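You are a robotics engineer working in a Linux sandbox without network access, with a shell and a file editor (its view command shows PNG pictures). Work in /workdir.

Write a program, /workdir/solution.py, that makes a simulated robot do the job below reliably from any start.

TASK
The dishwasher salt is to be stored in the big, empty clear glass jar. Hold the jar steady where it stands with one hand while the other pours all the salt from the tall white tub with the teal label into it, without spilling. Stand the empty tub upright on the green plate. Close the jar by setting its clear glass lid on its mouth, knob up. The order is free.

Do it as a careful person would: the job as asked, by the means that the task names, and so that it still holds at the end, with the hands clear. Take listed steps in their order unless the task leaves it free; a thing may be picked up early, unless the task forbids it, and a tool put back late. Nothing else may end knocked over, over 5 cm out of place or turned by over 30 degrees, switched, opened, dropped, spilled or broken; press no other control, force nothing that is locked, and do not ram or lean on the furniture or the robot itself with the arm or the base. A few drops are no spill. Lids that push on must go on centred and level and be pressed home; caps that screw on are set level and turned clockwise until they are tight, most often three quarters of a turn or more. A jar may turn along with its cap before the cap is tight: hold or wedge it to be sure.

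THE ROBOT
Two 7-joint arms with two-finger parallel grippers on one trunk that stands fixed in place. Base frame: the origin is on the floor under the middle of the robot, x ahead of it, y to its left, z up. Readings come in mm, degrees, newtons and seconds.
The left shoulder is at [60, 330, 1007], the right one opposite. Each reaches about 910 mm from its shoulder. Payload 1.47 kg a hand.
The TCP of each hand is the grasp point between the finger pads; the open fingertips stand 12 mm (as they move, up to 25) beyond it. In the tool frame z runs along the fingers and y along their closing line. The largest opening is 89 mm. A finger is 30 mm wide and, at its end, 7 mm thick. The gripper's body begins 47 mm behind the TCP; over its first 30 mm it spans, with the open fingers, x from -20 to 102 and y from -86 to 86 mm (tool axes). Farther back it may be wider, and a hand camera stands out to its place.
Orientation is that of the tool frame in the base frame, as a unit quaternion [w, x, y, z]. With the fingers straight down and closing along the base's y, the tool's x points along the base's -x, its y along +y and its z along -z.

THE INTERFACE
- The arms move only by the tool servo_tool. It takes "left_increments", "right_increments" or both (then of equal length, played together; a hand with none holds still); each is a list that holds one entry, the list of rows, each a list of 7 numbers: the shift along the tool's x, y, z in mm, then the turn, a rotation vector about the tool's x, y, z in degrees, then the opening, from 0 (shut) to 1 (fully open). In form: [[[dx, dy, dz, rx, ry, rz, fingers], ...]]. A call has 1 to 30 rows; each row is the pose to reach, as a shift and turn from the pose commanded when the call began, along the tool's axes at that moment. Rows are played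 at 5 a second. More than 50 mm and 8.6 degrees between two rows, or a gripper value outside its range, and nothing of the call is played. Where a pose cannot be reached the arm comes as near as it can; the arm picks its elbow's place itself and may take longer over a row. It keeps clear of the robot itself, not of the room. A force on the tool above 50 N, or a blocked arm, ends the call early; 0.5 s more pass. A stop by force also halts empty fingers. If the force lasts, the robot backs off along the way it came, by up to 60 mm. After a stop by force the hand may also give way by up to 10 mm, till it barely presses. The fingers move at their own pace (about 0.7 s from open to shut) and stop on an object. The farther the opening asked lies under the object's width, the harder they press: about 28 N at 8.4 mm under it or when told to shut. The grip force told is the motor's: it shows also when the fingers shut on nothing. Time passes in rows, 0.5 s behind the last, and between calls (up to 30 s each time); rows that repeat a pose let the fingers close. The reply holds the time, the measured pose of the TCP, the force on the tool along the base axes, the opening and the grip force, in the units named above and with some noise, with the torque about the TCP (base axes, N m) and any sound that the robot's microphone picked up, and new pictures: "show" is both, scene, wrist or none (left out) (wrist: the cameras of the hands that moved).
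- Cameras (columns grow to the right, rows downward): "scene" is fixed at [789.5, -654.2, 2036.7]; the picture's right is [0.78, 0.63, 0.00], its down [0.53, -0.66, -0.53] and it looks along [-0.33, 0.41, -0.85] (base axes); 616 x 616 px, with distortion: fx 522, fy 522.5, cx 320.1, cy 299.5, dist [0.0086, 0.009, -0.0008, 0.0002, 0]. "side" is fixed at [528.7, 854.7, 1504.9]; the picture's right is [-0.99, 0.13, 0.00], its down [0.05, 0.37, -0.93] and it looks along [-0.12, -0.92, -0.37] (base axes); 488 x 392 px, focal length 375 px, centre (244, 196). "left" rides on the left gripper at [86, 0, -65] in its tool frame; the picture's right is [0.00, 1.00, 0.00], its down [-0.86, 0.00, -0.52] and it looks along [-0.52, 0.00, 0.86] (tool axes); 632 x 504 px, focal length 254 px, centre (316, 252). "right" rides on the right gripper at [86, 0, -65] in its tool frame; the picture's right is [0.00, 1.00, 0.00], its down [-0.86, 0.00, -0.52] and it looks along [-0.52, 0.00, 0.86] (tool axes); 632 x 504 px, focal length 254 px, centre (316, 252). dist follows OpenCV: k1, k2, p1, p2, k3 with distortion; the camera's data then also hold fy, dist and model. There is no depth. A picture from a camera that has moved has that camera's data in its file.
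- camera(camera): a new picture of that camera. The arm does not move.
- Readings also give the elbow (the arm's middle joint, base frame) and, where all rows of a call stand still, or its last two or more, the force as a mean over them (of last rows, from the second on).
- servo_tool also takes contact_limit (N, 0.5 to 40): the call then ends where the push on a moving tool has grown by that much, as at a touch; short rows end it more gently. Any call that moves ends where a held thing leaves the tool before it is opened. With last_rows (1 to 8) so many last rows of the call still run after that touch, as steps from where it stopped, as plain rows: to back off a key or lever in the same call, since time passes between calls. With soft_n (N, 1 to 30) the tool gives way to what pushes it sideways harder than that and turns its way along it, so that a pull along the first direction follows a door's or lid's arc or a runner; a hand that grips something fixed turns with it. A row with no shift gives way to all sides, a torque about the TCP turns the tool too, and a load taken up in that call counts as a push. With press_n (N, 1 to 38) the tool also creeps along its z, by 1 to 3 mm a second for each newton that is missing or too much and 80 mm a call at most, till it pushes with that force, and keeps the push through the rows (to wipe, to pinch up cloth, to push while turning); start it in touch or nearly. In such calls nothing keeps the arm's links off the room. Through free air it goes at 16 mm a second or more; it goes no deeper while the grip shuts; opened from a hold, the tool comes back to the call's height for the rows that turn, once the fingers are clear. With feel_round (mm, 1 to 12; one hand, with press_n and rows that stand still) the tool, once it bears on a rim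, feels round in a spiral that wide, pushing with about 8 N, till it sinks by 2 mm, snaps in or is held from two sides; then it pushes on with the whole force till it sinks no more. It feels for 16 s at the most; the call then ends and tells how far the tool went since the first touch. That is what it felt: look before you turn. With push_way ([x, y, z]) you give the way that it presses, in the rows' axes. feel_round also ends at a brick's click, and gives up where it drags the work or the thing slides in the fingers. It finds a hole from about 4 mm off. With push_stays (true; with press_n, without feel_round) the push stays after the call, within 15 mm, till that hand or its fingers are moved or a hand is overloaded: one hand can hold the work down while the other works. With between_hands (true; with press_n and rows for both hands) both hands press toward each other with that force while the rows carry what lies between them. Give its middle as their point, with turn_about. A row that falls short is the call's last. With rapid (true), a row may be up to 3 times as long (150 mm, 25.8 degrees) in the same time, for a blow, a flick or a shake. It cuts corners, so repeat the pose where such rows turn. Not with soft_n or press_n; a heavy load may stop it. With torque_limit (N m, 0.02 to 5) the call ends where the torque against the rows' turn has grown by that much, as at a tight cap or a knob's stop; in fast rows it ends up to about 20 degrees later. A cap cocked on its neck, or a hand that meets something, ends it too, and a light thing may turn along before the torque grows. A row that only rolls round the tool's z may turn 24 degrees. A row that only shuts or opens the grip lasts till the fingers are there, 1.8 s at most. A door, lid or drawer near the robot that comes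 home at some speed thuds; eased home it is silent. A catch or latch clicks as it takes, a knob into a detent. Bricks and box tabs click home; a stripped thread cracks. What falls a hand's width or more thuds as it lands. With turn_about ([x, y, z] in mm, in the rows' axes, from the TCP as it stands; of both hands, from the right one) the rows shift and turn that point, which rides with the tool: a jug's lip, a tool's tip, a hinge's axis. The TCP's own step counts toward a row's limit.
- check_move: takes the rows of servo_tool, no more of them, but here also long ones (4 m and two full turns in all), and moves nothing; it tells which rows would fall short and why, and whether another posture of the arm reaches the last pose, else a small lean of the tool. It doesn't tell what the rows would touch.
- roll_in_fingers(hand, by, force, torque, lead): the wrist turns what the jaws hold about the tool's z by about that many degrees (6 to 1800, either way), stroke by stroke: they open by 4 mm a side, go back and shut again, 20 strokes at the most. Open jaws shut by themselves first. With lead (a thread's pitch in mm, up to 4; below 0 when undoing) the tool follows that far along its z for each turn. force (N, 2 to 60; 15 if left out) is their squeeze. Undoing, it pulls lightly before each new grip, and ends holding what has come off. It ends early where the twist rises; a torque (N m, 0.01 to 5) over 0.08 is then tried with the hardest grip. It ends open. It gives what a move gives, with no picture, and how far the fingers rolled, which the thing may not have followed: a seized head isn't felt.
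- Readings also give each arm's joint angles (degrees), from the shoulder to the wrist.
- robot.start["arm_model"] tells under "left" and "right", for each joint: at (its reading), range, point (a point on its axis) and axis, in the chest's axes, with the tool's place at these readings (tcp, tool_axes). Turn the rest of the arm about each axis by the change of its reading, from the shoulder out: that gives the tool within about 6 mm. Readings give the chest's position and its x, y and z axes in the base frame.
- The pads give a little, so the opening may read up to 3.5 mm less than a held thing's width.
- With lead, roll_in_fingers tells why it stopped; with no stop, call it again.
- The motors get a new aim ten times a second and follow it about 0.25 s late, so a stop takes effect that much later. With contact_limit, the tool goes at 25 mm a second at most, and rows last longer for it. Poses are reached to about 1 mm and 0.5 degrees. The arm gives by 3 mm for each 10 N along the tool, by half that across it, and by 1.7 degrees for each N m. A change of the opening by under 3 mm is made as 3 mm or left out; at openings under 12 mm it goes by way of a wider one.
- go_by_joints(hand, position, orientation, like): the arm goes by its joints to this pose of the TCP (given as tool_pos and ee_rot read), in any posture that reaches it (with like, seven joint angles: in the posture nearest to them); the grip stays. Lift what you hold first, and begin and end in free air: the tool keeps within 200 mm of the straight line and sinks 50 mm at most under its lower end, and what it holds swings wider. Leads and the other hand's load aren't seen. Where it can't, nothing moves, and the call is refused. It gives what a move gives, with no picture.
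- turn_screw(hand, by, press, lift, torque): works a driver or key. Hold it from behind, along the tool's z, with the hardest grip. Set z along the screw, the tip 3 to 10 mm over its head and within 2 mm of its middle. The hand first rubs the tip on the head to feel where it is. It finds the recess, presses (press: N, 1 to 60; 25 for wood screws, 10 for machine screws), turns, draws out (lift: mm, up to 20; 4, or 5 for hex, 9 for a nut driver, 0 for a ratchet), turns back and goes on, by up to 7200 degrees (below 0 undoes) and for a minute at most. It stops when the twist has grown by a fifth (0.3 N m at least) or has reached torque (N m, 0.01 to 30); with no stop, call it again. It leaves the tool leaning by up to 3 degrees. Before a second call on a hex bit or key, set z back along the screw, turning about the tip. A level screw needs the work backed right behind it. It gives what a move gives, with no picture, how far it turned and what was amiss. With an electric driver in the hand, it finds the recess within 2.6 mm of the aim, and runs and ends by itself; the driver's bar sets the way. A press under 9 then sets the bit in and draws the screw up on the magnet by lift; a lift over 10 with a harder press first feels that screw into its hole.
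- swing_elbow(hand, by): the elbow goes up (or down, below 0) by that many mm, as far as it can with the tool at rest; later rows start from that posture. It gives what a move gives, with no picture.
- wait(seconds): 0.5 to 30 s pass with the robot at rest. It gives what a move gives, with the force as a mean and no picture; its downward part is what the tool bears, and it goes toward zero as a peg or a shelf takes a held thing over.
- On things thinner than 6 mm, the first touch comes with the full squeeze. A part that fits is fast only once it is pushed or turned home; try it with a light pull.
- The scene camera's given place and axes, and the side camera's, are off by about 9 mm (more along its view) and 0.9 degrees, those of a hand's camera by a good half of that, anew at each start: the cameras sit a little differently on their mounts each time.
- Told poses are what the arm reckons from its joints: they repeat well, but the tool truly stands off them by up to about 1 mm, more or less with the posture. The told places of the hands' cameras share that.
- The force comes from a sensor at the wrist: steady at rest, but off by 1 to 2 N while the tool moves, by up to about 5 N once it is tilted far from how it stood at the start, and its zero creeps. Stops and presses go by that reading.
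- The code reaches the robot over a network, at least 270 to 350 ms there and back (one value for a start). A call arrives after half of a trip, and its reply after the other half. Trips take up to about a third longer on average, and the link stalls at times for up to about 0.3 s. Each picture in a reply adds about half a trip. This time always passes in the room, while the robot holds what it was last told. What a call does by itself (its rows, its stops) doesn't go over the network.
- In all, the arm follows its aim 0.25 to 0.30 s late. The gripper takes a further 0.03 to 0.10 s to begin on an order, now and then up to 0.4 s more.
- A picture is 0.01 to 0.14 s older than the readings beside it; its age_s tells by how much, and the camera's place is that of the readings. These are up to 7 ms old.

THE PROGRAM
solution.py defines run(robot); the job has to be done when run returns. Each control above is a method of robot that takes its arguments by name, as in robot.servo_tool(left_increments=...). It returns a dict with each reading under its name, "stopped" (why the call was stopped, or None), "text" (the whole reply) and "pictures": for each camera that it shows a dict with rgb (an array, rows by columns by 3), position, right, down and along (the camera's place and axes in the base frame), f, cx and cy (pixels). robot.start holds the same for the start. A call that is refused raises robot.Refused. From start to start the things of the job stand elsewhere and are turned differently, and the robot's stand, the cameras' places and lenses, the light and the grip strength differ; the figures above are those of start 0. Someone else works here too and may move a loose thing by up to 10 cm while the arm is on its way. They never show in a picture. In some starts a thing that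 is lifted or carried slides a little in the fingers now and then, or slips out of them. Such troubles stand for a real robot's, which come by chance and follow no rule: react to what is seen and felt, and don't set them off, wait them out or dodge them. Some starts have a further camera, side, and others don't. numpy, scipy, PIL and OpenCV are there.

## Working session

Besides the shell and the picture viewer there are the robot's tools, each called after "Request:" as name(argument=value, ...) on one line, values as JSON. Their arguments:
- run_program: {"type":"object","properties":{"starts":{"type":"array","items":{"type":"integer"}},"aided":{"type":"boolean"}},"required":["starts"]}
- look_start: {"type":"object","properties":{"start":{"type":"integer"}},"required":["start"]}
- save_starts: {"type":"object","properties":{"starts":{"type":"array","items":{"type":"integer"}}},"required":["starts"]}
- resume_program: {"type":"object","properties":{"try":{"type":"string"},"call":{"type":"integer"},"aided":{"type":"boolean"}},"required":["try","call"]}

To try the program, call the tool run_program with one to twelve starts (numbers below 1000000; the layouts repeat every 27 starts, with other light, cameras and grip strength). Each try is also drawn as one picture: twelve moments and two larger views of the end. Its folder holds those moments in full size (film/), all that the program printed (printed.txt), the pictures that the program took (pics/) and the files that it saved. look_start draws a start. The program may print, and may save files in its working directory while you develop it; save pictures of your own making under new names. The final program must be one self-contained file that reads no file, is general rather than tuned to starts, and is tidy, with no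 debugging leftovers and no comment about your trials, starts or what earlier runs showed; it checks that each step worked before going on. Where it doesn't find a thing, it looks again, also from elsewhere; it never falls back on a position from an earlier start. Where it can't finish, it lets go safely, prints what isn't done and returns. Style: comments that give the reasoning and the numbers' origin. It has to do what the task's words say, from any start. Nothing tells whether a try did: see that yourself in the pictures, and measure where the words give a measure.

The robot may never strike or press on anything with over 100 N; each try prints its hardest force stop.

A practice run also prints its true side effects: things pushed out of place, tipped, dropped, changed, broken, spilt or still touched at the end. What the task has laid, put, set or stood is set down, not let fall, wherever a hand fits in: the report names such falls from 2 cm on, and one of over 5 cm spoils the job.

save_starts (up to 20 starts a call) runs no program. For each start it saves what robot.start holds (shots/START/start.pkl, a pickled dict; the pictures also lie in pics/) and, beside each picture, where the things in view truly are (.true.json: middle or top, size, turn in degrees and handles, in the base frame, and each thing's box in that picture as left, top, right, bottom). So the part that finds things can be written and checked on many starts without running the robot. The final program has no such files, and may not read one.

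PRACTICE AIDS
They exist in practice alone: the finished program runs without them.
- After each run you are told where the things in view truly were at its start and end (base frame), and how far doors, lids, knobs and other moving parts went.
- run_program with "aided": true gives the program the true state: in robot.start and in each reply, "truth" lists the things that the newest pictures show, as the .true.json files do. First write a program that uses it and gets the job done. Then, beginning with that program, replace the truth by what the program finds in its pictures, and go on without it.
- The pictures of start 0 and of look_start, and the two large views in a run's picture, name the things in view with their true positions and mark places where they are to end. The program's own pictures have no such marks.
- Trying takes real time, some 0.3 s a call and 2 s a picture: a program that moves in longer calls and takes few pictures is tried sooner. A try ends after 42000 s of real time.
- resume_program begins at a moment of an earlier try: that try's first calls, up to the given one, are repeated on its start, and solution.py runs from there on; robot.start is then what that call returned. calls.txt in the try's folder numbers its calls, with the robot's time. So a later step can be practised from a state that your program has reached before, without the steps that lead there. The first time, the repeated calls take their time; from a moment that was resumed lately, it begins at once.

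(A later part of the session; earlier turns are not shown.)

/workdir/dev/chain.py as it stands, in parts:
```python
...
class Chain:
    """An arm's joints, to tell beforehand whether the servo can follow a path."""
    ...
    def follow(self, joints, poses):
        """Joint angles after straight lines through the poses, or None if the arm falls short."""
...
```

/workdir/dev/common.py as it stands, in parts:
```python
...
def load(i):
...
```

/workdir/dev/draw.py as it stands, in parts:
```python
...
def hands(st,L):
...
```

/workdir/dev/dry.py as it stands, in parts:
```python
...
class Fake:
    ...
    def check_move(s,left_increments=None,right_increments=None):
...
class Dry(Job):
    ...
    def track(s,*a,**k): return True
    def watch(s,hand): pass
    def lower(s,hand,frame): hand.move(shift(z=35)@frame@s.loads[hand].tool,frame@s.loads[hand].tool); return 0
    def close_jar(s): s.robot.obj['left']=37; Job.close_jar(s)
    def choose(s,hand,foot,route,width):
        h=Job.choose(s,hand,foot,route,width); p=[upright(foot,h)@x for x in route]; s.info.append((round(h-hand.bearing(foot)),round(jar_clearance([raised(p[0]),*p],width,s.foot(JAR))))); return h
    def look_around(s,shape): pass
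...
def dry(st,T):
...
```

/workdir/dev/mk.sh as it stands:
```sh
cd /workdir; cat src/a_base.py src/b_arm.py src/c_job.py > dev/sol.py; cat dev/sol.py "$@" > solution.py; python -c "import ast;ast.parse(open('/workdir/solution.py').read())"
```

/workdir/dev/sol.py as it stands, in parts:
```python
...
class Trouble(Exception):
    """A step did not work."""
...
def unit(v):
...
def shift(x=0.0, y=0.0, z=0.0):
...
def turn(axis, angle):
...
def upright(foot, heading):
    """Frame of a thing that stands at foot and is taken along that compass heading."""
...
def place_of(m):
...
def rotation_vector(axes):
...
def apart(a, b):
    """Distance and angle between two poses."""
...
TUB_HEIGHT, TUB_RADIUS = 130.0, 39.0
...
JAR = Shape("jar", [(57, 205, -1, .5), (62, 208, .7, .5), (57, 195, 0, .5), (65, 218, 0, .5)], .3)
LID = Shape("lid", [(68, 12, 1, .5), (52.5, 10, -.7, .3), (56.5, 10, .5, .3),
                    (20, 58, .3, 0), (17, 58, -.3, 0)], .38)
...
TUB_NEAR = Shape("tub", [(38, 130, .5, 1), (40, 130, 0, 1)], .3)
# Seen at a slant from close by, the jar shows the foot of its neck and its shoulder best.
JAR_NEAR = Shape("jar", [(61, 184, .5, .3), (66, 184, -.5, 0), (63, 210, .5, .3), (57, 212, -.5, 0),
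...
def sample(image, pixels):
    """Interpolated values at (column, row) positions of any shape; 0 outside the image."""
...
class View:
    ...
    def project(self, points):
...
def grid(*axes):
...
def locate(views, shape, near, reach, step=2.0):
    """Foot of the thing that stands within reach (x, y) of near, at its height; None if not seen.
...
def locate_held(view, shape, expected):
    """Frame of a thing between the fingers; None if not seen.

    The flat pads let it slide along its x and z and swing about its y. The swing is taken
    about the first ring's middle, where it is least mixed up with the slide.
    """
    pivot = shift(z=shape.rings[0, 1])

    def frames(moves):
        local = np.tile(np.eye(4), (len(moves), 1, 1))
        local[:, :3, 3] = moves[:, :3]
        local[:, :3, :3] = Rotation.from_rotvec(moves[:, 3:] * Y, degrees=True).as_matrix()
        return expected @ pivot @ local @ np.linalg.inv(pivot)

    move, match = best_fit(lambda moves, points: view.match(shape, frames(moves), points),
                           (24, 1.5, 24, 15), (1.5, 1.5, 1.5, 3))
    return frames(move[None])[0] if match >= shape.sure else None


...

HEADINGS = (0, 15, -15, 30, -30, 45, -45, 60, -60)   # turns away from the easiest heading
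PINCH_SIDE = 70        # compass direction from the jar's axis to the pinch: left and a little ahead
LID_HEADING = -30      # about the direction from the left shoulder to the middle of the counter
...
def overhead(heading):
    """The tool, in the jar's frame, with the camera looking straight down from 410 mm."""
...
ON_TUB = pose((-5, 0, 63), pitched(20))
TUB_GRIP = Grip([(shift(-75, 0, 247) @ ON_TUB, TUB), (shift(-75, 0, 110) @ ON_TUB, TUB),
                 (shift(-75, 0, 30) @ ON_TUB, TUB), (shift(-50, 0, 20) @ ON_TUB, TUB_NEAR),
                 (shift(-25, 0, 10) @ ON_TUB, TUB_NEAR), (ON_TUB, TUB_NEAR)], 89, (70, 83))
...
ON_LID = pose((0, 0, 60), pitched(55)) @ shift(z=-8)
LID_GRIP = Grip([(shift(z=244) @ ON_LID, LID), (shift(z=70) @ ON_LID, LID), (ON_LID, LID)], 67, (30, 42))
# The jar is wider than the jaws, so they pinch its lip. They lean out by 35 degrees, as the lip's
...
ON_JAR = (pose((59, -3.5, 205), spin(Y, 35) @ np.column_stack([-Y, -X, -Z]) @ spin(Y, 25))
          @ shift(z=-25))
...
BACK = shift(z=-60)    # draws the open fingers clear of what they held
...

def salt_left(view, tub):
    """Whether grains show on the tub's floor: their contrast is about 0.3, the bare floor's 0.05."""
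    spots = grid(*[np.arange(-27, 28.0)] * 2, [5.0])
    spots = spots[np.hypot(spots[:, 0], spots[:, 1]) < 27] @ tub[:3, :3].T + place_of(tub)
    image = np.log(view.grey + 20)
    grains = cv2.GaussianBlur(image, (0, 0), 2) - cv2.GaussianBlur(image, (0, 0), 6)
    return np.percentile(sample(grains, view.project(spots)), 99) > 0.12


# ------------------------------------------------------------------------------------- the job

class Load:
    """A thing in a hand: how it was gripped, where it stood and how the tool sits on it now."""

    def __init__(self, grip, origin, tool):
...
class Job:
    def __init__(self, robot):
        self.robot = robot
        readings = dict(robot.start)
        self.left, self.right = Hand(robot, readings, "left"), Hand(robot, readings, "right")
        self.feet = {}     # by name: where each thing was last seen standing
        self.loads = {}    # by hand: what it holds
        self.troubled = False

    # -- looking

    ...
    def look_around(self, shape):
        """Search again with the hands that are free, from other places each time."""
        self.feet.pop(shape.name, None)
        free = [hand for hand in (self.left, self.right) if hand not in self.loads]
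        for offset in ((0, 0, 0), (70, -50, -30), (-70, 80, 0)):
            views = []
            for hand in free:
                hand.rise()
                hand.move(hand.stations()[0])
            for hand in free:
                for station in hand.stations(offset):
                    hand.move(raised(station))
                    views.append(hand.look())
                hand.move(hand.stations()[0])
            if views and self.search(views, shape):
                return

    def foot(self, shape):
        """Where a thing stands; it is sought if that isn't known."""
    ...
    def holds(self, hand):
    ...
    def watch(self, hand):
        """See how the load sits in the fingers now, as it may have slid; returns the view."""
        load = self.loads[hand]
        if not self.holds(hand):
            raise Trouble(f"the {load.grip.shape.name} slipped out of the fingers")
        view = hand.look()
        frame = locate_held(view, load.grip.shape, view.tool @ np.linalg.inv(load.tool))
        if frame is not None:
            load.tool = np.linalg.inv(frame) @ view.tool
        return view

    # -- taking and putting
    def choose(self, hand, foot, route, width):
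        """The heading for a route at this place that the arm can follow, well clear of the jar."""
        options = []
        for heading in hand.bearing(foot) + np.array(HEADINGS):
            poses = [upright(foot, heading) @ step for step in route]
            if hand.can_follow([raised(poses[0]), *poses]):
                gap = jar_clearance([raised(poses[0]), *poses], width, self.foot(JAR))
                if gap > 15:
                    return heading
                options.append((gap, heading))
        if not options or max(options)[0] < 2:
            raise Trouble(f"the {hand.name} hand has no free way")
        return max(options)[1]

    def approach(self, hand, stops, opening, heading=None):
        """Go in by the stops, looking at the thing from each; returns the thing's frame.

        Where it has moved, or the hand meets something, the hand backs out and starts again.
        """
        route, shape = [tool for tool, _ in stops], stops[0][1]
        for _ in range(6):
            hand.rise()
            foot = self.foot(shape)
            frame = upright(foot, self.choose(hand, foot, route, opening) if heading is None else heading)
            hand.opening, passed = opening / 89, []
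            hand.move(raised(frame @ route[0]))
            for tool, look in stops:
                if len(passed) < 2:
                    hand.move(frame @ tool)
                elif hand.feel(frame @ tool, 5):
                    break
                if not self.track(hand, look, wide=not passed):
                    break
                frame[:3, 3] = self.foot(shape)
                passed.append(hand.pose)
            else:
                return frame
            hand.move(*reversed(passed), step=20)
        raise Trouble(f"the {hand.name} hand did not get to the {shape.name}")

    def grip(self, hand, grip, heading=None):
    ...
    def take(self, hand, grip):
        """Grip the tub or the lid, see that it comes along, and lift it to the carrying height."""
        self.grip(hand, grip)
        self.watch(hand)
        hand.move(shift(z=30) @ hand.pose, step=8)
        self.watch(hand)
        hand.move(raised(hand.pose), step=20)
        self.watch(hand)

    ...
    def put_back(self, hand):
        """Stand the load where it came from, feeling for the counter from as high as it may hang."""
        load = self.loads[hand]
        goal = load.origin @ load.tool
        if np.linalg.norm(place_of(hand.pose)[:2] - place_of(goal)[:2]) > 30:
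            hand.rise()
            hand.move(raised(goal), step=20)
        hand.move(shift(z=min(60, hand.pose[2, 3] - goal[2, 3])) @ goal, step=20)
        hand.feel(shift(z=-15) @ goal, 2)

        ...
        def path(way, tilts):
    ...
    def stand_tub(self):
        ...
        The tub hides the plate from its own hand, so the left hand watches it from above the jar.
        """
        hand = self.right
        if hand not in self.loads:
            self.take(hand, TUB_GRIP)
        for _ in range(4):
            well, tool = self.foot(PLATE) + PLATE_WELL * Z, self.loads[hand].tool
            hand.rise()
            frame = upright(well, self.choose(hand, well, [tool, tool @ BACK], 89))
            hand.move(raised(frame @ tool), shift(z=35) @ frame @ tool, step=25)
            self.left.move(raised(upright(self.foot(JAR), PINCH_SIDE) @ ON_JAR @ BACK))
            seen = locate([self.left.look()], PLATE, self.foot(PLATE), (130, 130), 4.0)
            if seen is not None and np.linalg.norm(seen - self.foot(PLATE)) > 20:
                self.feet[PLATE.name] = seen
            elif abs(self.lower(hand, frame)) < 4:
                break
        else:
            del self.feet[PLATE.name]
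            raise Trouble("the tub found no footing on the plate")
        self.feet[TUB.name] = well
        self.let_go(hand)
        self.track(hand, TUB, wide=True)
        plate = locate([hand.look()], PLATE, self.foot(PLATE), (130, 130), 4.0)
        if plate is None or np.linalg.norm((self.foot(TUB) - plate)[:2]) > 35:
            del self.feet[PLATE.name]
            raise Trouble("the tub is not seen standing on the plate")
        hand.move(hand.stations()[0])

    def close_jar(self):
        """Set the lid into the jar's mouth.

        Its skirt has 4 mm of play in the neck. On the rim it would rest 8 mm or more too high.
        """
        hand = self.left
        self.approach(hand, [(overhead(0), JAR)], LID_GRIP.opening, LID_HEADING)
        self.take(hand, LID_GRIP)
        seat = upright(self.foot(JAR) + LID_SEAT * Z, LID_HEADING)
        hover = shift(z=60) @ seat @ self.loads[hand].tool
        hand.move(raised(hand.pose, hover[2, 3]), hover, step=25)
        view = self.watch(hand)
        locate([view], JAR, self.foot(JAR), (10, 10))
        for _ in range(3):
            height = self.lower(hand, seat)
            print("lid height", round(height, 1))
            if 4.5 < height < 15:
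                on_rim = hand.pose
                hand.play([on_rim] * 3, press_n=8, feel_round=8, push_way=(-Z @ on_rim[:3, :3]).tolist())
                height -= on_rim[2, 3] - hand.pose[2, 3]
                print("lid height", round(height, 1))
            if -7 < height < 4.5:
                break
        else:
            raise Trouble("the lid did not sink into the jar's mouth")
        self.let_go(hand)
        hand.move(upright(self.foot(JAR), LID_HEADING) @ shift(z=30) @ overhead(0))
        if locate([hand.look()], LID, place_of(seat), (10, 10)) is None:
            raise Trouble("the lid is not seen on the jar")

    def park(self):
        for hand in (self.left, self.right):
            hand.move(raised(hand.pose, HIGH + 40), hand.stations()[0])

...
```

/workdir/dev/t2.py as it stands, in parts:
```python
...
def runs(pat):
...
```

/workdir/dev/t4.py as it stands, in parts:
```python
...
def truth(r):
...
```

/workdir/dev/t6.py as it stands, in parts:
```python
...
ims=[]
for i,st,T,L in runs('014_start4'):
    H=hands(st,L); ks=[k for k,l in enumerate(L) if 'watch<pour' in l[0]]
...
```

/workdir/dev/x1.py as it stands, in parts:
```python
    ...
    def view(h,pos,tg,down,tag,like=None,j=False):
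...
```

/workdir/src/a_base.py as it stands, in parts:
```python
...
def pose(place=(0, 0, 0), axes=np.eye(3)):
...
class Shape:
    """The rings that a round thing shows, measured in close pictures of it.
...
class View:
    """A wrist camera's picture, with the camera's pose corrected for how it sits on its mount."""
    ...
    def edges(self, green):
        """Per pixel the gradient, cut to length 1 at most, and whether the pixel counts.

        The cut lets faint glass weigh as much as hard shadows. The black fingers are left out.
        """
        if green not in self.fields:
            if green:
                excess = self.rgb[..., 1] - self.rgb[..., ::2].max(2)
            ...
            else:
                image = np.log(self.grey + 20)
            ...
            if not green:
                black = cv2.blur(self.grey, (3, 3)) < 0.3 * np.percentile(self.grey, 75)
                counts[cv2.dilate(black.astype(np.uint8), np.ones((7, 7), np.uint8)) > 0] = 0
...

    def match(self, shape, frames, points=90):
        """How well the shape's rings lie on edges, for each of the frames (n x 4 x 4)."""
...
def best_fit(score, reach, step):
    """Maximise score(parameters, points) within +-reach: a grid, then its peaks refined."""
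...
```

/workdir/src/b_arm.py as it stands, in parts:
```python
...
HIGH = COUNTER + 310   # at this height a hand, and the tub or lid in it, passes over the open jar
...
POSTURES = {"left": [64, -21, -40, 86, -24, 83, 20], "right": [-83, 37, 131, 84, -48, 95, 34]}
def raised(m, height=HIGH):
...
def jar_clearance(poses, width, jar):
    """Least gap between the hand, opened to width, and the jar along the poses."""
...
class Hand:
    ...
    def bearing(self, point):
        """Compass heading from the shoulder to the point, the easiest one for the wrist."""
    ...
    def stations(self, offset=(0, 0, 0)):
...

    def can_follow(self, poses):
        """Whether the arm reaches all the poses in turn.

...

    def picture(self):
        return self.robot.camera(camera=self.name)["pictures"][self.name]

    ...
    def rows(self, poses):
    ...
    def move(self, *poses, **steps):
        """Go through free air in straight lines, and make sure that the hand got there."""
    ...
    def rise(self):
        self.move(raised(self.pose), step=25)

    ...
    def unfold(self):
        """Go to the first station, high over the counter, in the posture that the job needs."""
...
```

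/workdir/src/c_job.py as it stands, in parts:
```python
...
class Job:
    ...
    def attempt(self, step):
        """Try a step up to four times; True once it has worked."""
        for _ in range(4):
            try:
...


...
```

View /workdir/v/a.png

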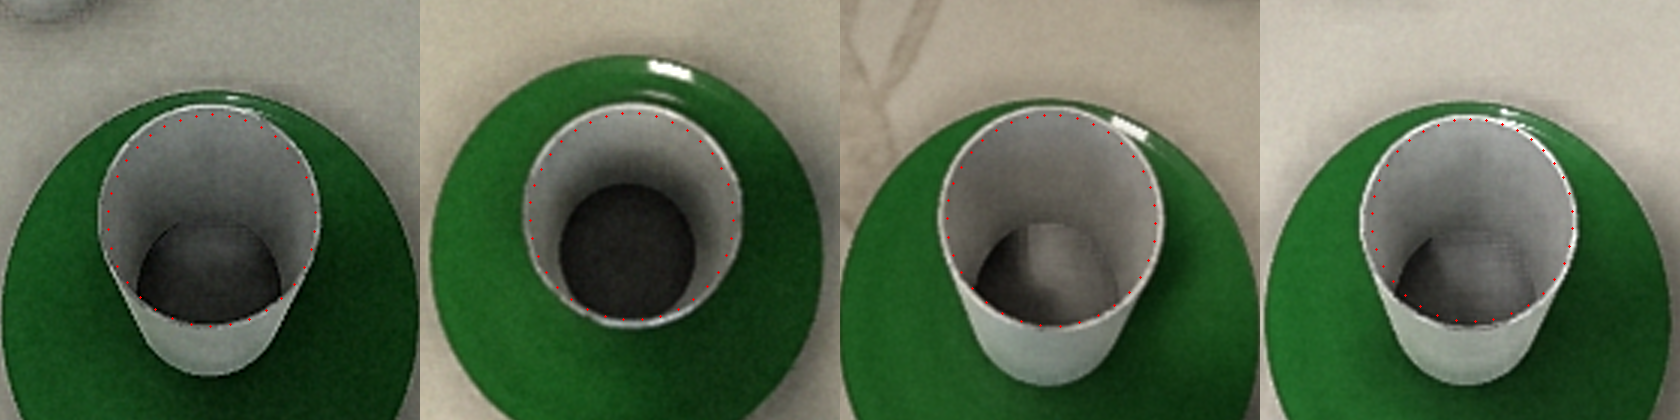

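```bash
cd /workdir; python - <<'E'
a=open('src/a_base.py').read()
a=a.replace("black = cv2.blur(self.grey, (3, 3)) < 0.3 * np.percentile(self.grey, 75)","black = cv2.blur(self.rgb.max(2), (3, 3)) < 0.3 * np.percentile(self.grey, 75)")
open('src/a_base.py','w').write(a)
E
sh dev/mk.sh dev/hook.py
cat > dev/cache.py <<'E'
import sys,os; sys.path.insert(0,'/workdir/dev')
from draw import *
def views(pat,sel):
    """yield (start,k,tag,view,truth,readings) for log entries chosen by sel(tag,hand)"""
    for f in sorted(glob.glob(f'/workdir/runs/{pat}/log.pkl')):
        d=os.path.dirname(f)
        for i,st,T,L in runs(os.path.basename(d)):
            if not os.path.exists(d+'/corr.pkl'): pickle.dump({h:H.correction for h,H in hands(st,L).items()},open(d+'/corr.pkl','wb'))
            C=pickle.load(open(d+'/corr.pkl','rb'))
            for k,(tag,h,r,n) in enumerate(L[1:],1):
                if sel(tag,h): yield os.path.basename(d),k,tag,View(r['pictures'][h],C[h]),truth(r),r
def fitxy(v,shape,foot,reach=4,step=1.0):
    def sc(off,points):
        fr=np.tile(pose(foot),(len(off),1,1)); fr[:,:2,3]+=off; return v.match(shape,fr,points)
    return best_fit(sc,(reach,reach),(step,step))
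E
cat > dev/t11.py <<'E'
from cache import *
V=[]
for d,k,tag,v,t,r in views('01[24]*',lambda tag,h:h=='right' and ('approach' in tag or 'watch<take' in tag)):
    c=t[NAMES['tub']]['centre']; foot=np.array([c[0],c[1],914.])
    if abs(c[2]-979)<1.5 and v.tool[2,3]<1010: v.edges(False); v.rgb=v.grey=None; V.append((d,tag,v,foot,np.linalg.norm(v.tool[:2,3]-foot[:2])))
print(len(V))
for lo,hi in ((70,90),(45,65),(20,40),(0,15)):
    W=[x for x in V if lo<x[4]<hi]; print('dist',lo,len(W))
    for z in (128,130,132):
        for ri,ro in ((36,38),(37,39),(37.5,39.5),(38,40)):
            sh=Shape('t',[(ri,z,.5,1),(ro,z,0,1)],0); F=[fitxy(x[2],sh,x[3]) for x in W[::2]]
            off=np.array([x[2].tool[:3,:3].T@np.r_[f[0],0] for x,f in zip(W[::2],F)])
            print('  ',z,ri,ro,'match',np.mean([f[1] for f in F]).round(3),'min',np.min([f[1] for f in F]).round(2),'off fwd/side',(off[:,2]/np.cos(np.radians(20))).mean().round(1),off[:,1].mean().round(1))
E
cd dev; time python t11.py
```

```text
90
dist 70 18
   128 36 38 match 0.411 min 0.36 off fwd/side 1.7 -0.9
   128 37 39 match 0.558 min 0.42 off fwd/side 2.1 0.7
   128 37.5 39.5 match 0.65 min 0.49 off fwd/side 2.5 0.4
   128 38 40 match 0.742 min 0.6 off fwd/side 2.6 -0.2
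   130 36 38 match 0.573 min 0.43 off fwd/side -0.6 0.5
   130 37 39 match 0.758 min 0.62 off fwd/side -0.4 -0.1
   130 37.5 39.5 match 0.817 min 0.73 off fwd/side 0.1 -0.3
   130 38 40 match 0.768 min 0.52 off fwd/side 0.3 -0.4
   132 36 38 match 0.771 min 0.64 off fwd/side -3.6 -0.2
   132 37 39 match 0.728 min 0.46 off fwd/side -2.9 -0.4
   132 37.5 39.5 match 0.586 min 0.39 off fwd/side -2.3 0.2
   132 38 40 match 0.481 min 0.35 off fwd/side -2.0 0.4
dist 45 18
   128 36 38 match 0.367 min 0.34 off fwd/side 1.6 -1.9
   128 37 39 match 0.478 min 0.39 off fwd/side 1.9 -0.4
   128 37.5 39.5 match 0.572 min 0.43 off fwd/side 2.0 0.5
   128 38 40 match 0.663 min 0.51 off fwd/side 2.4 0.3
   130 36 38 match 0.527 min 0.41 off fwd/side -1.2 0.3
   130 37 39 match 0.733 min 0.57 off fwd/side -0.0 0.1
   130 37.5 39.5 match 0.833 min 0.68 off fwd/side 0.2 -0.1
   130 38 40 match 0.759 min 0.53 off fwd/side 0.5 -0.3
   132 36 38 match 0.792 min 0.61 off fwd/side -2.8 -0.2
   132 37 39 match 0.642 min 0.43 off fwd/side -2.3 -0.2
   132 37.5 39.5 match 0.522 min 0.35 off fwd/side -2.0 -0.1
   132 38 40 match 0.422 min 0.32 off fwd/side -1.9 -0.1
dist 20 18
   128 36 38 match 0.35 min 0.32 off fwd/side 4.5 -1.4
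   128 37 39 match 0.423 min 0.36 off fwd/side 3.8 -0.7
   128 37.5 39.5 match 0.488 min 0.37 off fwd/side 2.9 -0.6
   128 38 40 match 0.577 min 0.46 off fwd/side 2.4 -0.1
   130 36 38 match 0.499 min 0.4 off fwd/side 0.4 -0.1
   130 37 39 match 0.717 min 0.55 off fwd/side 0.6 -0.4
   130 37.5 39.5 match 0.811 min 0.66 off fwd/side 0.3 -0.3
   130 38 40 match 0.687 min 0.44 off fwd/side 0.3 -0.1
   132 36 38 match 0.751 min 0.5 off fwd/side -2.2 -0.3
   132 37 39 match 0.507 min 0.34 off fwd/side -2.6 0.3
   132 37.5 39.5 match 0.404 min 0.31 off fwd/side -3.1 0.1
   132 38 40 match 0.356 min 0.29 off fwd/side -2.8 1.4
dist 0 36
   128 36 38 match 0.336 min 0.28 off fwd/side 5.9 -1.4
   128 37 39 match 0.385 min 0.33 off fwd/side 5.0 -0.3
   128 37.5 39.5 match 0.423 min 0.36 off fwd/side 5.0 -0.0
   128 38 40 match 0.468 min 0.39 off fwd/side 4.4 -0.0
   130 36 38 match 0.479 min 0.41 off fwd/side 2.4 0.1
   130 37 39 match 0.674 min 0.51 off fwd/side 1.1 -0.3
   130 37.5 39.5 match 0.727 min 0.6 off fwd/side 0.7 -0.4
   130 38 40 match 0.635 min 0.47 off fwd/side 0.3 -0.4
   132 36 38 match 0.588 min 0.42 off fwd/side -2.1 -0.4
   132 37 39 match 0.423 min 0.34 off fwd/side -2.9 -0.5
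   132 37.5 39.5 match 0.39 min 0.33 off fwd/side -3.4 0.5
   132 38 40 match 0.361 min 0.31 off fwd/side -3.8 0.5
real	0m29.719s
user	0m34.739s
sys	0m1.790s
```

```bash
cd /workdir; cat > dev/t12.py <<'E'
from cache import *
V=[]
for d,k,tag,v,t,r in views('01[24]*',lambda tag,h:h=='right' and 'watch' in tag):
    c=t.get(NAMES['tub']); v.edges(False); v.rgb=v.grey=None
    if c: V.append((d,k,tag,v,c))
V=[x for x in V if x[0]!='014_start4' or x[1]<23]
for rings in ([(37.4,130,.5,1),(39.4,130,0,1)],[(37.2,130,.5,1),(39.2,130,0,1)],[(37.3,130,0,1),(39.5,130,0,1)],[(37.3,130,.5,1),(39.5,130,-.3,1)]):
    sh=Shape('t',rings,0); E=[]
    for d,k,tag,v,c in V[::2]:
        N=v.tool@np.linalg.inv(ON_TUB); F=locate_held(v,sh,N); rel=np.linalg.inv(N)@F
        seen=place_of(rel@shift(z=65)); true=(np.linalg.inv(N)@np.r_[c['centre'],1])[:3]
        tilt=np.degrees(np.arccos(F[2,2]))
        E.append([*(seen-true),tilt-c['tilt'],rotation_vector(rel[:3,:3])[1],v.match(sh,F[None])[0]])
    E=np.array(E); print(rings,'\n  med',np.median(E,0),'sd',E.std(0),'min',E.min(0),'max',E.max(0))
E
cd dev; time python t12.py
```

```text
[(37.4, 130, 0.5, 1), (39.4, 130, 0, 1)] 
  med [ 2.63  0.2  -1.17  0.43 -1.86  0.79] sd [2.88 1.15 1.97 2.14 2.   0.11] min [-12.32  -3.58  -2.12  -2.03  -6.     0.23] max [ 4.15  1.89 10.46 12.87  7.8   0.89]
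[(37.2, 130, 0.5, 1), (39.2, 130, 0, 1)] 
  med [ 2.37  0.31 -0.97  0.1  -1.8   0.79] sd [2.58 1.1  1.73 1.9  1.9  0.1 ] min [-13.06  -3.28  -1.97  -1.76  -6.24   0.27] max [ 4.04  2.65  9.65  8.5  10.56  0.89]
[(37.3, 130, 0, 1), (39.5, 130, 0, 1)] 
  med [ 2.56  0.28 -1.16  0.42 -1.86  0.7 ] sd [3.12 1.14 2.06 2.29 2.26 0.09] min [-13.87  -4.12  -2.2   -1.71  -5.4    0.27] max [ 4.53  1.89  9.67 13.71  8.4   0.8 ]
[(37.3, 130, 0.5, 1), (39.5, 130, -0.3, 1)] 
  med [ 2.58  0.18 -1.14  0.22 -1.89  0.73] sd [2.77 1.16 1.81 2.07 1.96 0.1 ] min [-11.93  -3.65  -2.01  -1.69  -6.24   0.24] max [ 4.5   1.89  8.81 12.63  7.56  0.82]
real	0m59.487s
user	1m3.066s
sys	0m2.877s
```

```bash
cd /workdir; sed -i 's/TUB_NEAR = Shape("tub", .*/TUB_NEAR = Shape("tub", [(37.3, 130, .5, 1), (39.3, 130, 0, 1)], .35)/' src/a_base.py; sh dev/mk.sh dev/hook.py; cat > dev/t13.py <<'E'
from cache import *
hand=sys.argv[2]; G=TUB_GRIP if hand=='right' else LID_GRIP; mid=65 if hand=='right' else 34
cur=None; rows={}
for d,k,tag,v,t,r in views(sys.argv[1],lambda tag,h:h==hand and 'watch' in tag):
    c=t.get(NAMES[G.shape.name])
    if d!=cur or ('take' in tag and k!=lastk+1): tool=G.tool
    cur=d; lastk=k
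    F=locate_held(v,G.shape,v.tool@np.linalg.inv(tool)); N=v.tool@np.linalg.inv(G.tool)
    if F is not None: tool=np.linalg.inv(F)@v.tool
    else: F=v.tool@np.linalg.inv(tool)
    rel=np.linalg.inv(N)@F; seen=place_of(rel@shift(z=mid))-Z*mid; true=(np.linalg.inv(N)@np.r_[c['centre'],1])[:3]-Z*mid if c else np.full(3,np.nan)
    rows.setdefault(d,[]).append((k,seen,rotation_vector(rel[:3,:3])[1],true,c and c['tilt'],np.degrees(np.arccos(F[2,2])),v.match(G.shape,F[None])[0],r[hand+'_gripper_width']))
for d,R in rows.items():
    if max(np.nan_to_num(np.abs(x[3]).max()) for x in R)>float(sys.argv[3]) or min(x[6] for x in R)<0.4:
        print(d)
        for x in R: print('  ',x[0],'seen',x[1].round(1),round(x[2],1),'true',x[3].round(1),'tilt',x[4],round(x[5],1),'m',x[6].round(2),x[7])
E
cd dev; python t13.py '01[24]*' right 4
```

```text
012_start19
   16 seen [ 3.  -0.2 -2.1] -1.9 true [ 1.1  0.5 -1. ] tilt 0 2.1 m 0.83 74.0
   17 seen [ 2.9 -0.2 -2.1] -1.9 true [ 1.   0.3 -1.3] tilt 0 2.0 m 0.79 74.0
   18 seen [  0.3  -1.7 -27.8] -0.6 true [  2.5   0.1 -30.1] tilt 3 0.8 m 0.48 74.8
   19 seen [  6.3  -0.2 -36.2] -7.0 true [  1.    0.1 -35. ] tilt 5 9.4 m 0.8 75.2
   20 seen [  5.5  -0.2 -36. ] -5.9 true [  1.2   0.5 -34.9] tilt 42 41.0 m 0.8 75.2
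   21 seen [  5.2  -0.1 -36. ] -5.7 true [  1.4   0.1 -35.4] tilt 72 70.7 m 0.71 75.2
   22 seen [  5.9  -0.1 -33. ] -8.5 true [  3.1   0.3 -32.9] tilt 1 2.3 m 0.78 74.8
   24 seen [ 12.7  -0.1 -27.2] -15.5 true [  9.1   0.8 -26.6] tilt 1 5.0 m 0.75 74.8
014_start21
   16 seen [ 3.6 -0.  -1.5] -2.1 true [-0.2 -0.8 -0.8] tilt 0 2.3 m 0.83 73.5
   17 seen [  4.1   0.1 -16.1] -2.4 true [  0.3  -1.2 -15. ] tilt 0 2.4 m 0.83 73.5
   18 seen [  3.9   0.1 -16.2] -2.2 true [ -0.2  -1.8 -14.6] tilt 0 2.4 m 0.8 73.5
   19 seen [  4.1   0.1 -16. ] -2.4 true [  0.8  -1.8 -15.6] tilt 3 0.5 m 0.79 73.5
   20 seen [  4.1   0.1 -16.1] -2.4 true [  0.5  -1.1 -16.2] tilt 41 39.6 m 0.83 73.5
   21 seen [  3.7   0.1 -16. ] -1.9 true [  0.4   0.3 -15.8] tilt 71 69.8 m 0.8 73.5
   22 seen [  4.    0.1 -16. ] -2.2 true [  0.1  -1.5 -15.3] tilt 2 0.2 m 0.79 73.5
   24 seen [  3.4  -0.1 -15.8] -2.2 true [ -0.5  -1.  -14.9] tilt 3 0.4 m 0.78 73.5
```

```bash
cd /workdir; cat > dev/t14.py <<'E'
from cache import *
G={}
for d,k,tag,v,t,r in views('01[24]*',lambda tag,h:h=='left' and ('close_jar' in tag or 'take' in tag)):
    c=t.get(NAMES['lid'])
    if not c: continue
    foot=np.array(c['centre'])-34*Z; dz=v.tool[2,3]-foot[2]
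    if 'watch' in tag: g='held low' if foot[2]<960 else 'held high' if 'take' in tag else 'over jar' if 'lower' not in tag else 'near jar'
    elif 'take' in tag: g='top' if dz>200 else 'mid' if dz>100 else 'grip'
    else: continue
    if dz>400 or np.linalg.norm(v.tool[:2,3]-foot[:2])>15: continue
    o,m=fitxy(v,LID,foot,3); v.edges(False); v.rgb=v.grey=None
    G.setdefault(g,[]).append((d,v,foot+np.r_[o,0],c['tilt']))
pickle.dump(G,open('/tmp/lid.pkl','wb'))
from scipy.ndimage import maximum_filter
rs=np.arange(10,74,.5); zs=np.array([0,3,6,10,12,14,18,24,32,40,50,58,66])
for g,W in G.items():
    R=np.zeros((2,len(W),len(zs),len(rs)))
    for n,(d,v,foot,_) in enumerate(W):
        for a,z in enumerate(zs):
            for b,r_ in enumerate(rs):
                R[0,n,a,b]=v.match(Shape('',[(r_,z,1,0)],0),pose(foot)[None])[0]; R[1,n,a,b]=v.match(Shape('',[(r_,z,0,1)],0),pose(foot)[None])[0]
    M=R.mean(1); print(g,len(W),'tilts',max(w[3] for w in W))
    for name,A,B in (('plus',M[0],R[0]),('minus',-M[0],-R[0]),('edge',M[1],R[1])):
        pk=np.argwhere((A==maximum_filter(A,(7,7)))&(A>.3)); pk=sorted(pk,key=lambda p:-A[tuple(p)])[:7]
        print('  ',name,' '.join(f'({rs[b]},{zs[a]}) {A[a,b]:.2f}/{B[:,a,b].min():.2f}' for a,b in pk))
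E
cd dev; time python t14.py
```

```text
top 22 tilts 0
   plus (68.0,18) 0.91/0.81 (57.5,3) 0.74/0.65 (20.5,66) 0.66/0.50 (49.5,0) 0.43/0.22
   minus (53.0,6) 0.83/0.75 (16.0,66) 0.44/0.29 (45.0,0) 0.35/0.19 (10.0,40) 0.32/0.12
   edge (67.5,18) 0.82/0.67 (53.0,6) 0.68/0.58 (56.5,12) 0.68/0.59 (49.5,50) 0.58/0.53 (20.0,66) 0.34/0.18
mid 19 tilts 0
   plus (68.5,12) 0.79/0.52 (20.5,58) 0.77/0.47 (55.0,18) 0.72/0.63 (60.0,32) 0.46/0.20 (44.5,66) 0.34/0.13
   minus (18.0,58) 0.63/0.41 (54.0,0) 0.57/0.48 (10.0,40) 0.43/0.18 (45.5,14) 0.32/0.17
   edge (68.5,12) 0.72/0.58 (52.0,18) 0.64/0.55 (50.5,0) 0.63/0.54 (50.0,32) 0.63/0.51 (56.0,12) 0.61/0.55 (47.0,40) 0.59/0.53 (20.5,58) 0.52/0.24
grip 18 tilts 0
   plus (69.0,10) 0.86/0.72 (20.5,58) 0.76/0.54 (55.5,12) 0.65/0.56 (51.0,40) 0.49/0.16 (50.5,3) 0.49/0.29 (61.0,24) 0.39/0.25
   minus (52.5,14) 0.73/0.61 (18.5,58) 0.65/0.51 (48.5,32) 0.59/0.27 (15.5,66) 0.46/0.29 (10.5,40) 0.42/0.08 (15.5,24) 0.32/0.14
   edge (52.0,18) 0.74/0.66 (69.0,10) 0.74/0.55 (55.5,12) 0.70/0.51 (71.5,6) 0.67/0.46 (20.5,58) 0.59/0.33 (48.0,40) 0.52/0.39 (50.5,0) 0.45/0.32
held low 35 tilts 0
   plus (69.0,10) 0.85/0.60 (56.5,10) 0.53/0.35 (53.0,24) 0.52/0.31 (20.5,58) 0.47/0.06
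   minus (18.5,58) 0.66/0.45 (48.5,32) 0.63/0.30 (51.0,24) 0.60/0.41 (15.5,66) 0.49/0.30 (10.0,40) 0.45/-0.01 (21.5,50) 0.30/0.15
   edge (69.0,10) 0.72/0.43 (52.0,18) 0.64/0.40 (55.5,12) 0.57/0.45 (47.5,40) 0.54/0.40 (20.5,58) 0.46/0.09 (50.5,0) 0.46/0.27 (18.5,58) 0.39/0.20
held high 16 tilts 1
   plus (69.0,10) 0.62/0.51 (55.5,12) 0.45/0.33 (52.5,24) 0.41/0.23 (50.5,32) 0.39/0.26 (20.5,58) 0.30/-0.46
   minus (18.5,58) 0.59/0.10 (48.5,32) 0.55/0.33 (52.0,12) 0.55/0.45 (53.5,0) 0.55/0.47 (16.0,66) 0.43/0.23 (46.5,32) 0.43/0.17 (66.0,10) 0.40/0.26
   edge (69.0,12) 0.55/0.46 (50.0,24) 0.48/0.37 (54.0,18) 0.47/0.34 (56.5,6) 0.42/0.35 (50.5,0) 0.41/0.24 (20.5,58) 0.39/0.11 (63.5,24) 0.35/0.28
over jar 16 tilts 2
   plus (68.0,14) 0.65/0.53 (55.0,14) 0.41/0.26 (50.5,0) 0.34/0.12
   minus (52.0,14) 0.48/0.35 (48.5,32) 0.44/0.18 (18.0,58) 0.37/0.21 (21.5,32) 0.30/0.03
   edge (68.5,12) 0.58/0.37 (51.0,18) 0.48/0.39 (56.5,6) 0.42/0.29 (50.5,0) 0.39/0.29
near jar 16 tilts 2
   plus (69.0,12) 0.63/0.45 (55.5,12) 0.48/0.27
   minus (53.0,10) 0.48/0.38 (17.5,58) 0.42/0.23
   edge (69.5,10) 0.59/0.35 (52.5,14) 0.48/0.36 (55.5,12) 0.46/0.34 (48.0,40) 0.42/0.32 (50.5,0) 0.38/0.26 (64.0,0) 0.36/0.28 (63.0,24) 0.36/0.18
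real	1m5.941s
user	1m4.014s
sys	0m2.065s
```

```bash
cd /workdir; cat > dev/t15.py <<'E'
from cache import *
G=pickle.load(open('/tmp/lid.pkl','rb'))
SH={'old':LID,'a':Shape('',[(68.7,11.5,1,.5),(55.5,12,.5,.4),(52.5,12,-.6,.4),(48.5,32,-.5,.3),(18.3,58,-.5,0),(20.5,58,.3,0)],0),
 'b':Shape('',[(68.7,11.5,1,.7),(55.5,12,.5,.4),(52.5,12,-.6,.4),(18.3,58,-.6,.2)],0)}
for name,sh in SH.items():
    sh.sure=0
    for g in ('mid','grip','held low','held high','over jar','near jar'):
        E=[]
        for d,v,foot,tilt in G[g][::2 if g=='held low' else 1]:
            if g in('mid','grip'):
                o,m=fitxy(v,sh,foot,6); E.append([*o,0,0,m]); continue
            N=v.tool@np.linalg.inv(ON_LID); F=locate_held(v,sh,N); E.append([*(place_of(F)-foot),np.degrees(np.arccos(F[2,2])),v.match(sh,F[None])[0]])
        E=np.array(E); print(name,g,'mean',E.mean(0),'sd',E.std(0),'z range',E[:,2].min().round(1),E[:,2].max().round(1),'min m',E[:,4].min().round(2))
E
cd dev; time python t15.py
```

```text
old mid mean [0.   0.   0.   0.   0.61] sd [0.   0.   0.   0.   0.04] z range 0.0 0.0 min m 0.55
old grip mean [0.   0.   0.   0.   0.63] sd [0.   0.   0.   0.   0.05] z range 0.0 0.0 min m 0.57
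old held low mean [ 0.06 -0.04  0.83  0.32  0.62] sd [0.27 0.09 0.82 0.18 0.04] z range -0.8 2.5 min m 0.56
old held high mean [-0.13  0.07  1.08  0.45  0.47] sd [0.25 0.26 0.89 0.31 0.03] z range -0.1 3.0 min m 0.43
old over jar mean [-0.03  0.24  1.92  0.71  0.48] sd [0.45 0.22 0.87 0.59 0.03] z range 0.7 3.5 min m 0.42
old near jar mean [0.46 0.22 1.7  0.92 0.49] sd [0.46 0.29 0.84 0.67 0.03] z range -0.2 3.1 min m 0.43
a mid mean [0.45 0.07 0.   0.   0.58] sd [0.28 0.13 0.   0.   0.03] z range 0.0 0.0 min m 0.53
a grip mean [ 0.18 -0.11  0.    0.    0.69] sd [0.14 0.1  0.   0.   0.05] z range 0.0 0.0 min m 0.55
a held low mean [ 0.22 -0.07  0.12  0.33  0.67] sd [0.26 0.16 0.77 0.2  0.04] z range -1.2 1.9 min m 0.59
a held high mean [-0.19  0.04  0.27  0.6   0.53] sd [0.21 0.25 0.79 0.29 0.03] z range -1.4 1.5 min m 0.48
a over jar mean [-0.    0.36  0.82  0.71  0.51] sd [0.4  0.22 0.7  0.48 0.03] z range -0.3 1.8 min m 0.44
a near jar mean [0.64 0.4  0.55 0.92 0.53] sd [0.45 0.25 0.66 0.49 0.03] z range -0.8 1.7 min m 0.48
b mid mean [0.28 0.09 0.   0.   0.61] sd [0.15 0.12 0.   0.   0.04] z range 0.0 0.0 min m 0.55
b grip mean [ 0.19 -0.16  0.    0.    0.68] sd [0.13 0.15 0.   0.   0.05] z range 0.0 0.0 min m 0.53
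b held low mean [ 0.16 -0.14  0.06  0.46  0.68] sd [0.29 0.19 0.87 0.26 0.04] z range -1.6 1.9 min m 0.59
b held high mean [-0.17  0.04 -0.1   0.63  0.54] sd [0.25 0.32 1.   0.47 0.03] z range -1.8 1.7 min m 0.48
b over jar mean [-0.14  0.27  0.77  1.01  0.53] sd [0.46 0.24 0.85 0.6  0.03] z range -1.1 2.2 min m 0.46
b near jar mean [0.47 0.26 0.51 1.09 0.56] sd [0.5  0.29 0.8  0.69 0.03] z range -1.1 1.9 min m 0.51
real	1m31.601s
user	1m36.815s
sys	0m9.062s
```

```bash
cd /workdir/dev; cat > t16.py <<'E'
from chain import *
import pickle
st=pickle.load(open('/workdir/shots/0/start.pkl','rb'))
for h,name,tool,hd,y in (('left','lid',ON_LID,0,300),('left','lid',ON_LID,-10,200),('left','lid30',ON_LID,30,300),('left','jar',ON_JAR@BACK,70,50),('left','over',overhead(0),-30,0),('right','tub',ON_TUB,10,-150)):
    ch=Chain(st,h); q=np.array(POSTURES[h],float)
    for x in range(550,1000,5):
        g=raised(upright((x,y,914),hd)@tool); q2=ch.follow(q,[g])
        if q2 is None: break
        q=q2; last=g
    print(name,x,np.linalg.norm(place_of(last@shift(z=-270))-ch.shoulder).round(),q.round())
E
python t16.py
```

```text
lid 800 724.0 [ 17.  45. -49.  29.  40.  78.  -7.]
lid 790 724.0 [ 22.  45. -45.  28.  38.  78.  -8.]
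lid30 770 725.0 [ 23.  40. -38.  34.   7.  80.  30.]
jar 715 727.0 [ 165.  -47. -120.   31.  -10.   88.    8.]
over 740 727.0 [ 34.  44. -37.  25.  33.  85. -11.]
tub 910 680.0 [ -5.  65.  78.  31. -91.  39.  25.]
```

```bash
cd /workdir; python - <<'E'
def sub(s,a,b):
    assert s.count(a)==1,(s.count(a),a); return s.replace(a,b)
a=open('src/a_base.py').read()
a=sub(a,'''# Seen at a slant''','''# So near, the lid also shows where its dome begins.
LID_NEAR = Shape("lid", [(68.7, 11.5, 1, .5), (55.5, 12, .5, .4), (52.5, 12, -.6, .4),
                         (48.5, 32, -.5, .3), (20.5, 58, .3, 0), (18.3, 58, -.5, 0)], .33)
# Seen at a slant''')
a=sub(a,'''    pivot = shift(z=shape.rings[0, 1])
''','''    pivot = shift(z=shape.rings[0, 1])
    sunk = expected @ shift(z=-15)   # it slides down rather than up
''')
a=sub(a,'return expected @ pivot @ local','return sunk @ pivot @ local')
a=sub(a,'(24, 1.5, 24, 15), (1.5, 1.5, 1.5, 3))','(21, 1.5, 33, 18), (1.5, 1.5, 1.5, 3))')
open('src/a_base.py','w').write(a)
b=open('src/b_arm.py').read()
i=b.index('    def can_follow'); j=b.index('    def picture')
b=b[:i]+'''    def stretch(self, m):
        """The way from the shoulder to the wrist, which lies 270 mm behind the TCP."""
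        return place_of(m @ shift(z=-270)) - self.shoulder

    def above(self, m):
        """m at the carrying height or more, drawn in where it would stretch the arm over 690 mm."""
        way = self.stretch(raised(m))
        excess = np.hypot(way[0], way[1]) - np.sqrt(690 ** 2 - way[2] ** 2)
        return pose(-max(0.0, excess) * unit(way * (1, 1, 0))) @ raised(m)

    def can_follow(self, poses):
        """Whether the arm reaches all the poses in turn.

        Folded to under 250 mm it is about to meet the trunk, and the least correction may fail.
        """
        return (min(np.linalg.norm(self.stretch(p)) for p in poses) > 250
                and "every row is in reach" in self.robot.check_move(**self.rows(poses))["text"])

'''+b[j:]
b=sub(b,'self.move(raised(self.pose), step=25)','self.move(self.above(self.pose), step=20)')
b+='''
    def go_home(self):
        """Leave the things by the straight way, then undo any twist that the arm has taken on."""
        self.rise()
        if self.can_follow(self.stations()[:1]):
            self.move(self.stations()[0])
        self.unfold()
'''
open('src/b_arm.py','w').write(b)
c=open('src/c_job.py').read()
c=sub(c,'HEADINGS = (0, 15, -15, 30, -30, 45, -45, 60, -60)   # turns away from the easiest heading','HEADINGS = (0, -15, 15, -30, 30, -45, 45, -60, 60)   # turns away from the easiest heading')
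c=sub(c,'(shift(z=70) @ ON_LID, LID), (ON_LID, LID)], 67, (30, 42))','(shift(z=70) @ ON_LID, LID_NEAR),\n                 (ON_LID, LID_NEAR)], 67, (30, 42))')
i=c.index('def salt_left'); j=c.index('# ------------------------------------------------------------------------------------- the job')
c=c[:i]+'''def salt_left(view, tub):
    """Whether grains show on the tub's floor: their contrast is about 0.3, the bare floor's 0.05."""
    spots = grid(*[np.arange(-25, 26.0)] * 2, [4.0])
    eye = place_of(np.linalg.inv(tub) @ view.camera)
    in_mouth = spots + (eye - spots) * (TUB_HEIGHT - 4) / (eye[2] - 4)
    # The wall's foot and the near rim, which hides part of the floor, are edges too: keep off both.
    clear = (np.hypot(*spots[:, :2].T) < 25) & (np.hypot(*in_mouth[:, :2].T) < 33)
    image = np.log(view.grey + 20)
    grains = cv2.GaussianBlur(image, (0, 0), 2) - cv2.GaussianBlur(image, (0, 0), 6)
    contrast = sample(grains, view.project(spots[clear] @ tub[:3, :3].T + place_of(tub)))
    return clear.any() and np.percentile(contrast, 99) > 0.15


'''+c[j:]
c=sub(c,'''        self.troubled = False

    # -- looking''','''        self.headings, self.troubled = np.array(HEADINGS), False

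    # -- looking''')
c=sub(c,'''            for hand in free:
                hand.rise()
                hand.move(hand.stations()[0])
''','''            for hand in free:
                hand.go_home()
''')
c=sub(c,'hand.move(raised(station))','hand.move(hand.above(station))')
c=sub(c,'''        if frame is not None:
            load.tool = np.linalg.inv(frame) @ view.tool
        return view
''','''        if frame is None:
            raise Trouble(f"the {load.grip.shape.name} is not seen between the fingers")
        load.tool = np.linalg.inv(frame) @ view.tool
        return view

    def watch_closely(self, hand):
        """The same, but a load that has slid by most of a finger's width is to be taken afresh."""
        self.watch(hand)
        load = self.loads[hand]
        distance, angle = apart(load.tool, load.grip.tool)
        if distance > 22 or angle > 20:
            raise Trouble(f"the {load.grip.shape.name} has slid too far in the fingers")
''')
c=sub(c,'''hand.bearing(foot) + np.array(HEADINGS):
            poses = [upright(foot, heading) @ step for step in route]
            if hand.can_follow([raised(poses[0]), *poses]):
                gap = jar_clearance([raised(poses[0]), *poses], width, self.foot(JAR))
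''','''hand.bearing(foot) + self.headings:
            poses = [upright(foot, heading) @ tool for tool in route]
            poses[0] = hand.above(poses[0])
            if hand.can_follow(poses):
                gap = jar_clearance(poses, width, self.foot(JAR))
''')
c=sub(c,'''            hand.move(raised(frame @ route[0]))
            for tool, look in stops:
                if len(passed) < 2:
                    hand.move(frame @ tool)
''','''            for tool, look in stops:
                if len(passed) < 2:
                    hand.move(frame @ tool if passed else hand.above(frame @ tool))
''')
c=sub(c,'''        self.watch(hand)
        hand.move(raised(hand.pose), step=20)
        self.watch(hand)
''','''        self.watch_closely(hand)
        hand.rise()
        self.watch_closely(hand)
''')
c=sub(c,'hand.move(raised(goal), step=20)','hand.move(hand.above(goal), step=20)')
c=sub(c,'''                    self.watch(hand)
                    if not self.holds(self.left):''','''                    self.watch_closely(hand)
                    if not self.holds(self.left):''')
c=sub(c,'[tool, tool @ BACK], 89))','[tool, tool, tool @ BACK], 89))')
c=sub(c,'hand.move(raised(frame @ tool), shift(z=35)','hand.move(hand.above(frame @ tool), shift(z=35)')
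c=sub(c,'self.left.move(raised(upright(','self.left.move(self.left.above(upright(')
c=sub(c,'''            raise Trouble("the tub is not seen standing on the plate")
        hand.move(hand.stations()[0])''','''            raise Trouble("the tub is not seen standing on the plate")
        hand.go_home()''')
c=sub(c,'''        view = self.watch(hand)
        locate([view], JAR, self.foot(JAR), (10, 10))
        for _ in range(3):''','''        self.watch(hand)
        for _ in range(2):''')
c=sub(c,'''            hand.move(raised(hand.pose, HIGH + 40), hand.stations()[0])''','''            hand.go_home()''')
c=sub(c,'''            hand.rise()
        self.park()
''','''            hand.go_home()
        self.headings = -self.headings   # come from the other side next time
''')
c=sub(c,'hand.move(upright(self.foot(JAR), LID_HEADING) @ shift(z=30) @ overhead(0))','hand.move(hand.above(upright(self.foot(JAR), LID_HEADING) @ shift(z=40) @ overhead(0)))')
open('src/c_job.py','w').write(c)
d=open('dev/dry.py').read()
d=d.replace("    def watch(s,hand): pass\n","    def watch(s,hand): pass\n").replace("jar_clearance([raised(p[0]),*p]","jar_clearance([hand.above(p[0]),*p[1:]]")
open('dev/dry.py','w').write(d)
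E
sh dev/mk.sh dev/hook.py; python dev/dry.py plain | awk '{$1=$1};1' | cut -c1-250 | grep -v "None \[(0, [0-9]*), (0, [0-9]*), (0" | sed 's/\[\[.*\]\]//' | paste - - ; (python dev/dry.py moved 1 > /tmp/d1.txt &  python dev/dry.py moved 2 > /tmp/d2.txt; wait); cat /tmp/d1.txt /tmp/d2.txt | cut -c1-260
cat > dev/t17.py <<'E'
from cache import *
import sol
P=[]; real=np.percentile
def spy(x,p):
    r=real(x,p)
    if p==99: P.append((r,len(x)))
    return r
np.percentile=spy; cur=None; out={'full':[],'empty':[]}
for d,k,tag,v,t,r in views(sys.argv[1],lambda tag,h:h=='right' and 'watch' in tag):
    if d!=cur: tool=ON_TUB; n=0
    cur=d; n+=1; F=locate_held(v,TUB_NEAR,v.tool@np.linalg.inv(tool))
    if F is None: print(d,k,'none'); continue
    tool=np.linalg.inv(F)@v.tool
    if F[2,2]>0.95 and n in (4,7,8): salt_left(v,F); out['full' if n==4 else 'empty'].append((round(float(P[-1][0]),3),P[-1][1],d[4:]))
for k,v in out.items(): v.sort(); print(k,len(v),v[:3],v[-4:])
E
cd dev; time python t17.py '01[24]*'
```

```text
0  None [(30, 93), (-30, 172), (0, 107)]	1  None [(-15, 31), (-30, 212), (0, 91)]
2  None [(15, 33), (-15, 329), (0, 70)]	3  None [(-15, 23), (-45, 201), (0, 79)]
4  None [(-30, 67), (-30, 219), (0, 79)]	6  None [(0, 43), (-15, 322), (0, 47)]
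7  None [(-30, 78), (-15, 263), (0, 123)]	10  None [(-45, 70), (-30, 247), (0, 38)]
11  None [(-15, 72), (0, 266), (0, 68)]	13  None [(0, 70), (-30, 214), (0, 54)]
14  None [(0, 93), (-15, 265), (0, 41)]	16  None [(-30, 20), (-30, 178), (0, 74)]
17  None [(-45, 19), (-30, 185), (0, 69)]	18  None [(0, 41), (-30, 193), (0, 130)]
19  None [(0, 113), (-30, 335), (0, 19)]	20  None [(0, 125), (-30, 115), (0, 96)]
21  None [(-45, 54), (-30, 236), (0, 79)]	22  None [(-30, 37), (-30, 226), (0, 95)]
23  None [(0, 49), (-30, 181), (0, 66)]	25  None [(-30, 60), (-30, 277), (0, 51)]
8 jar [[745.0, 103.0], [601.0, 299.0], [664.0, -109.0], [656.0, -434.0]] pour: the left hand did not get where it should: out of reach ['pour:786', 'grip:738', 'approach:725', 'move:475'] []
12 jar [[747.0, 49.0], [656.0, 272.0], [674.0, -156.0], [620.0, -359.0]] pour: the left hand did not get where it should: out of reach ['pour:786', 'grip:738', 'approach:725', 'move:475'] []
24 jar [[745.0, 131.0], [644.0, 356.0], [701.0, -83.0], [633.0, -367.0]] pour: the left hand did not get where it should: out of reach ['pour:786', 'grip:738', 'approach:725', 'move:475'] []
full 17 [(0.32, 1875, 'start17'), (0.354, 1350, 'start6'), (0.355, 718, 'start11')] [(0.414, 1908, 'start10'), (0.422, 1941, 'start2'), (0.425, 1673, 'start21'), (0.429, 1395, 'start1')]
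empty 34 [(0.041, 1941, 'start2'), (0.044, 1941, 'start3'), (0.045, 1941, 'start3')] [(0.082, 1311, 'start7'), (0.083, 1702, 'start21'), (0.085, 1941, 'start19'), (0.09, 916, 'start0')]
real	0m49.359s
user	0m51.459s
sys	0m2.077s
```

```bash
cd /workdir; python - <<'E'
def sub(s,a,b):
    assert s.count(a)==1,(s.count(a),a); return s.replace(a,b)
c=open('src/c_job.py').read()
c=sub(c,'''Try a step up to four times; True once it has worked."""
        for _ in range(4):''','''Try a step up to six times; True once it has worked."""
        for _ in range(6):''')
open('src/c_job.py','w').write(c)
E
sh dev/mk.sh dev/hook.py
```

```text
(no output)
```

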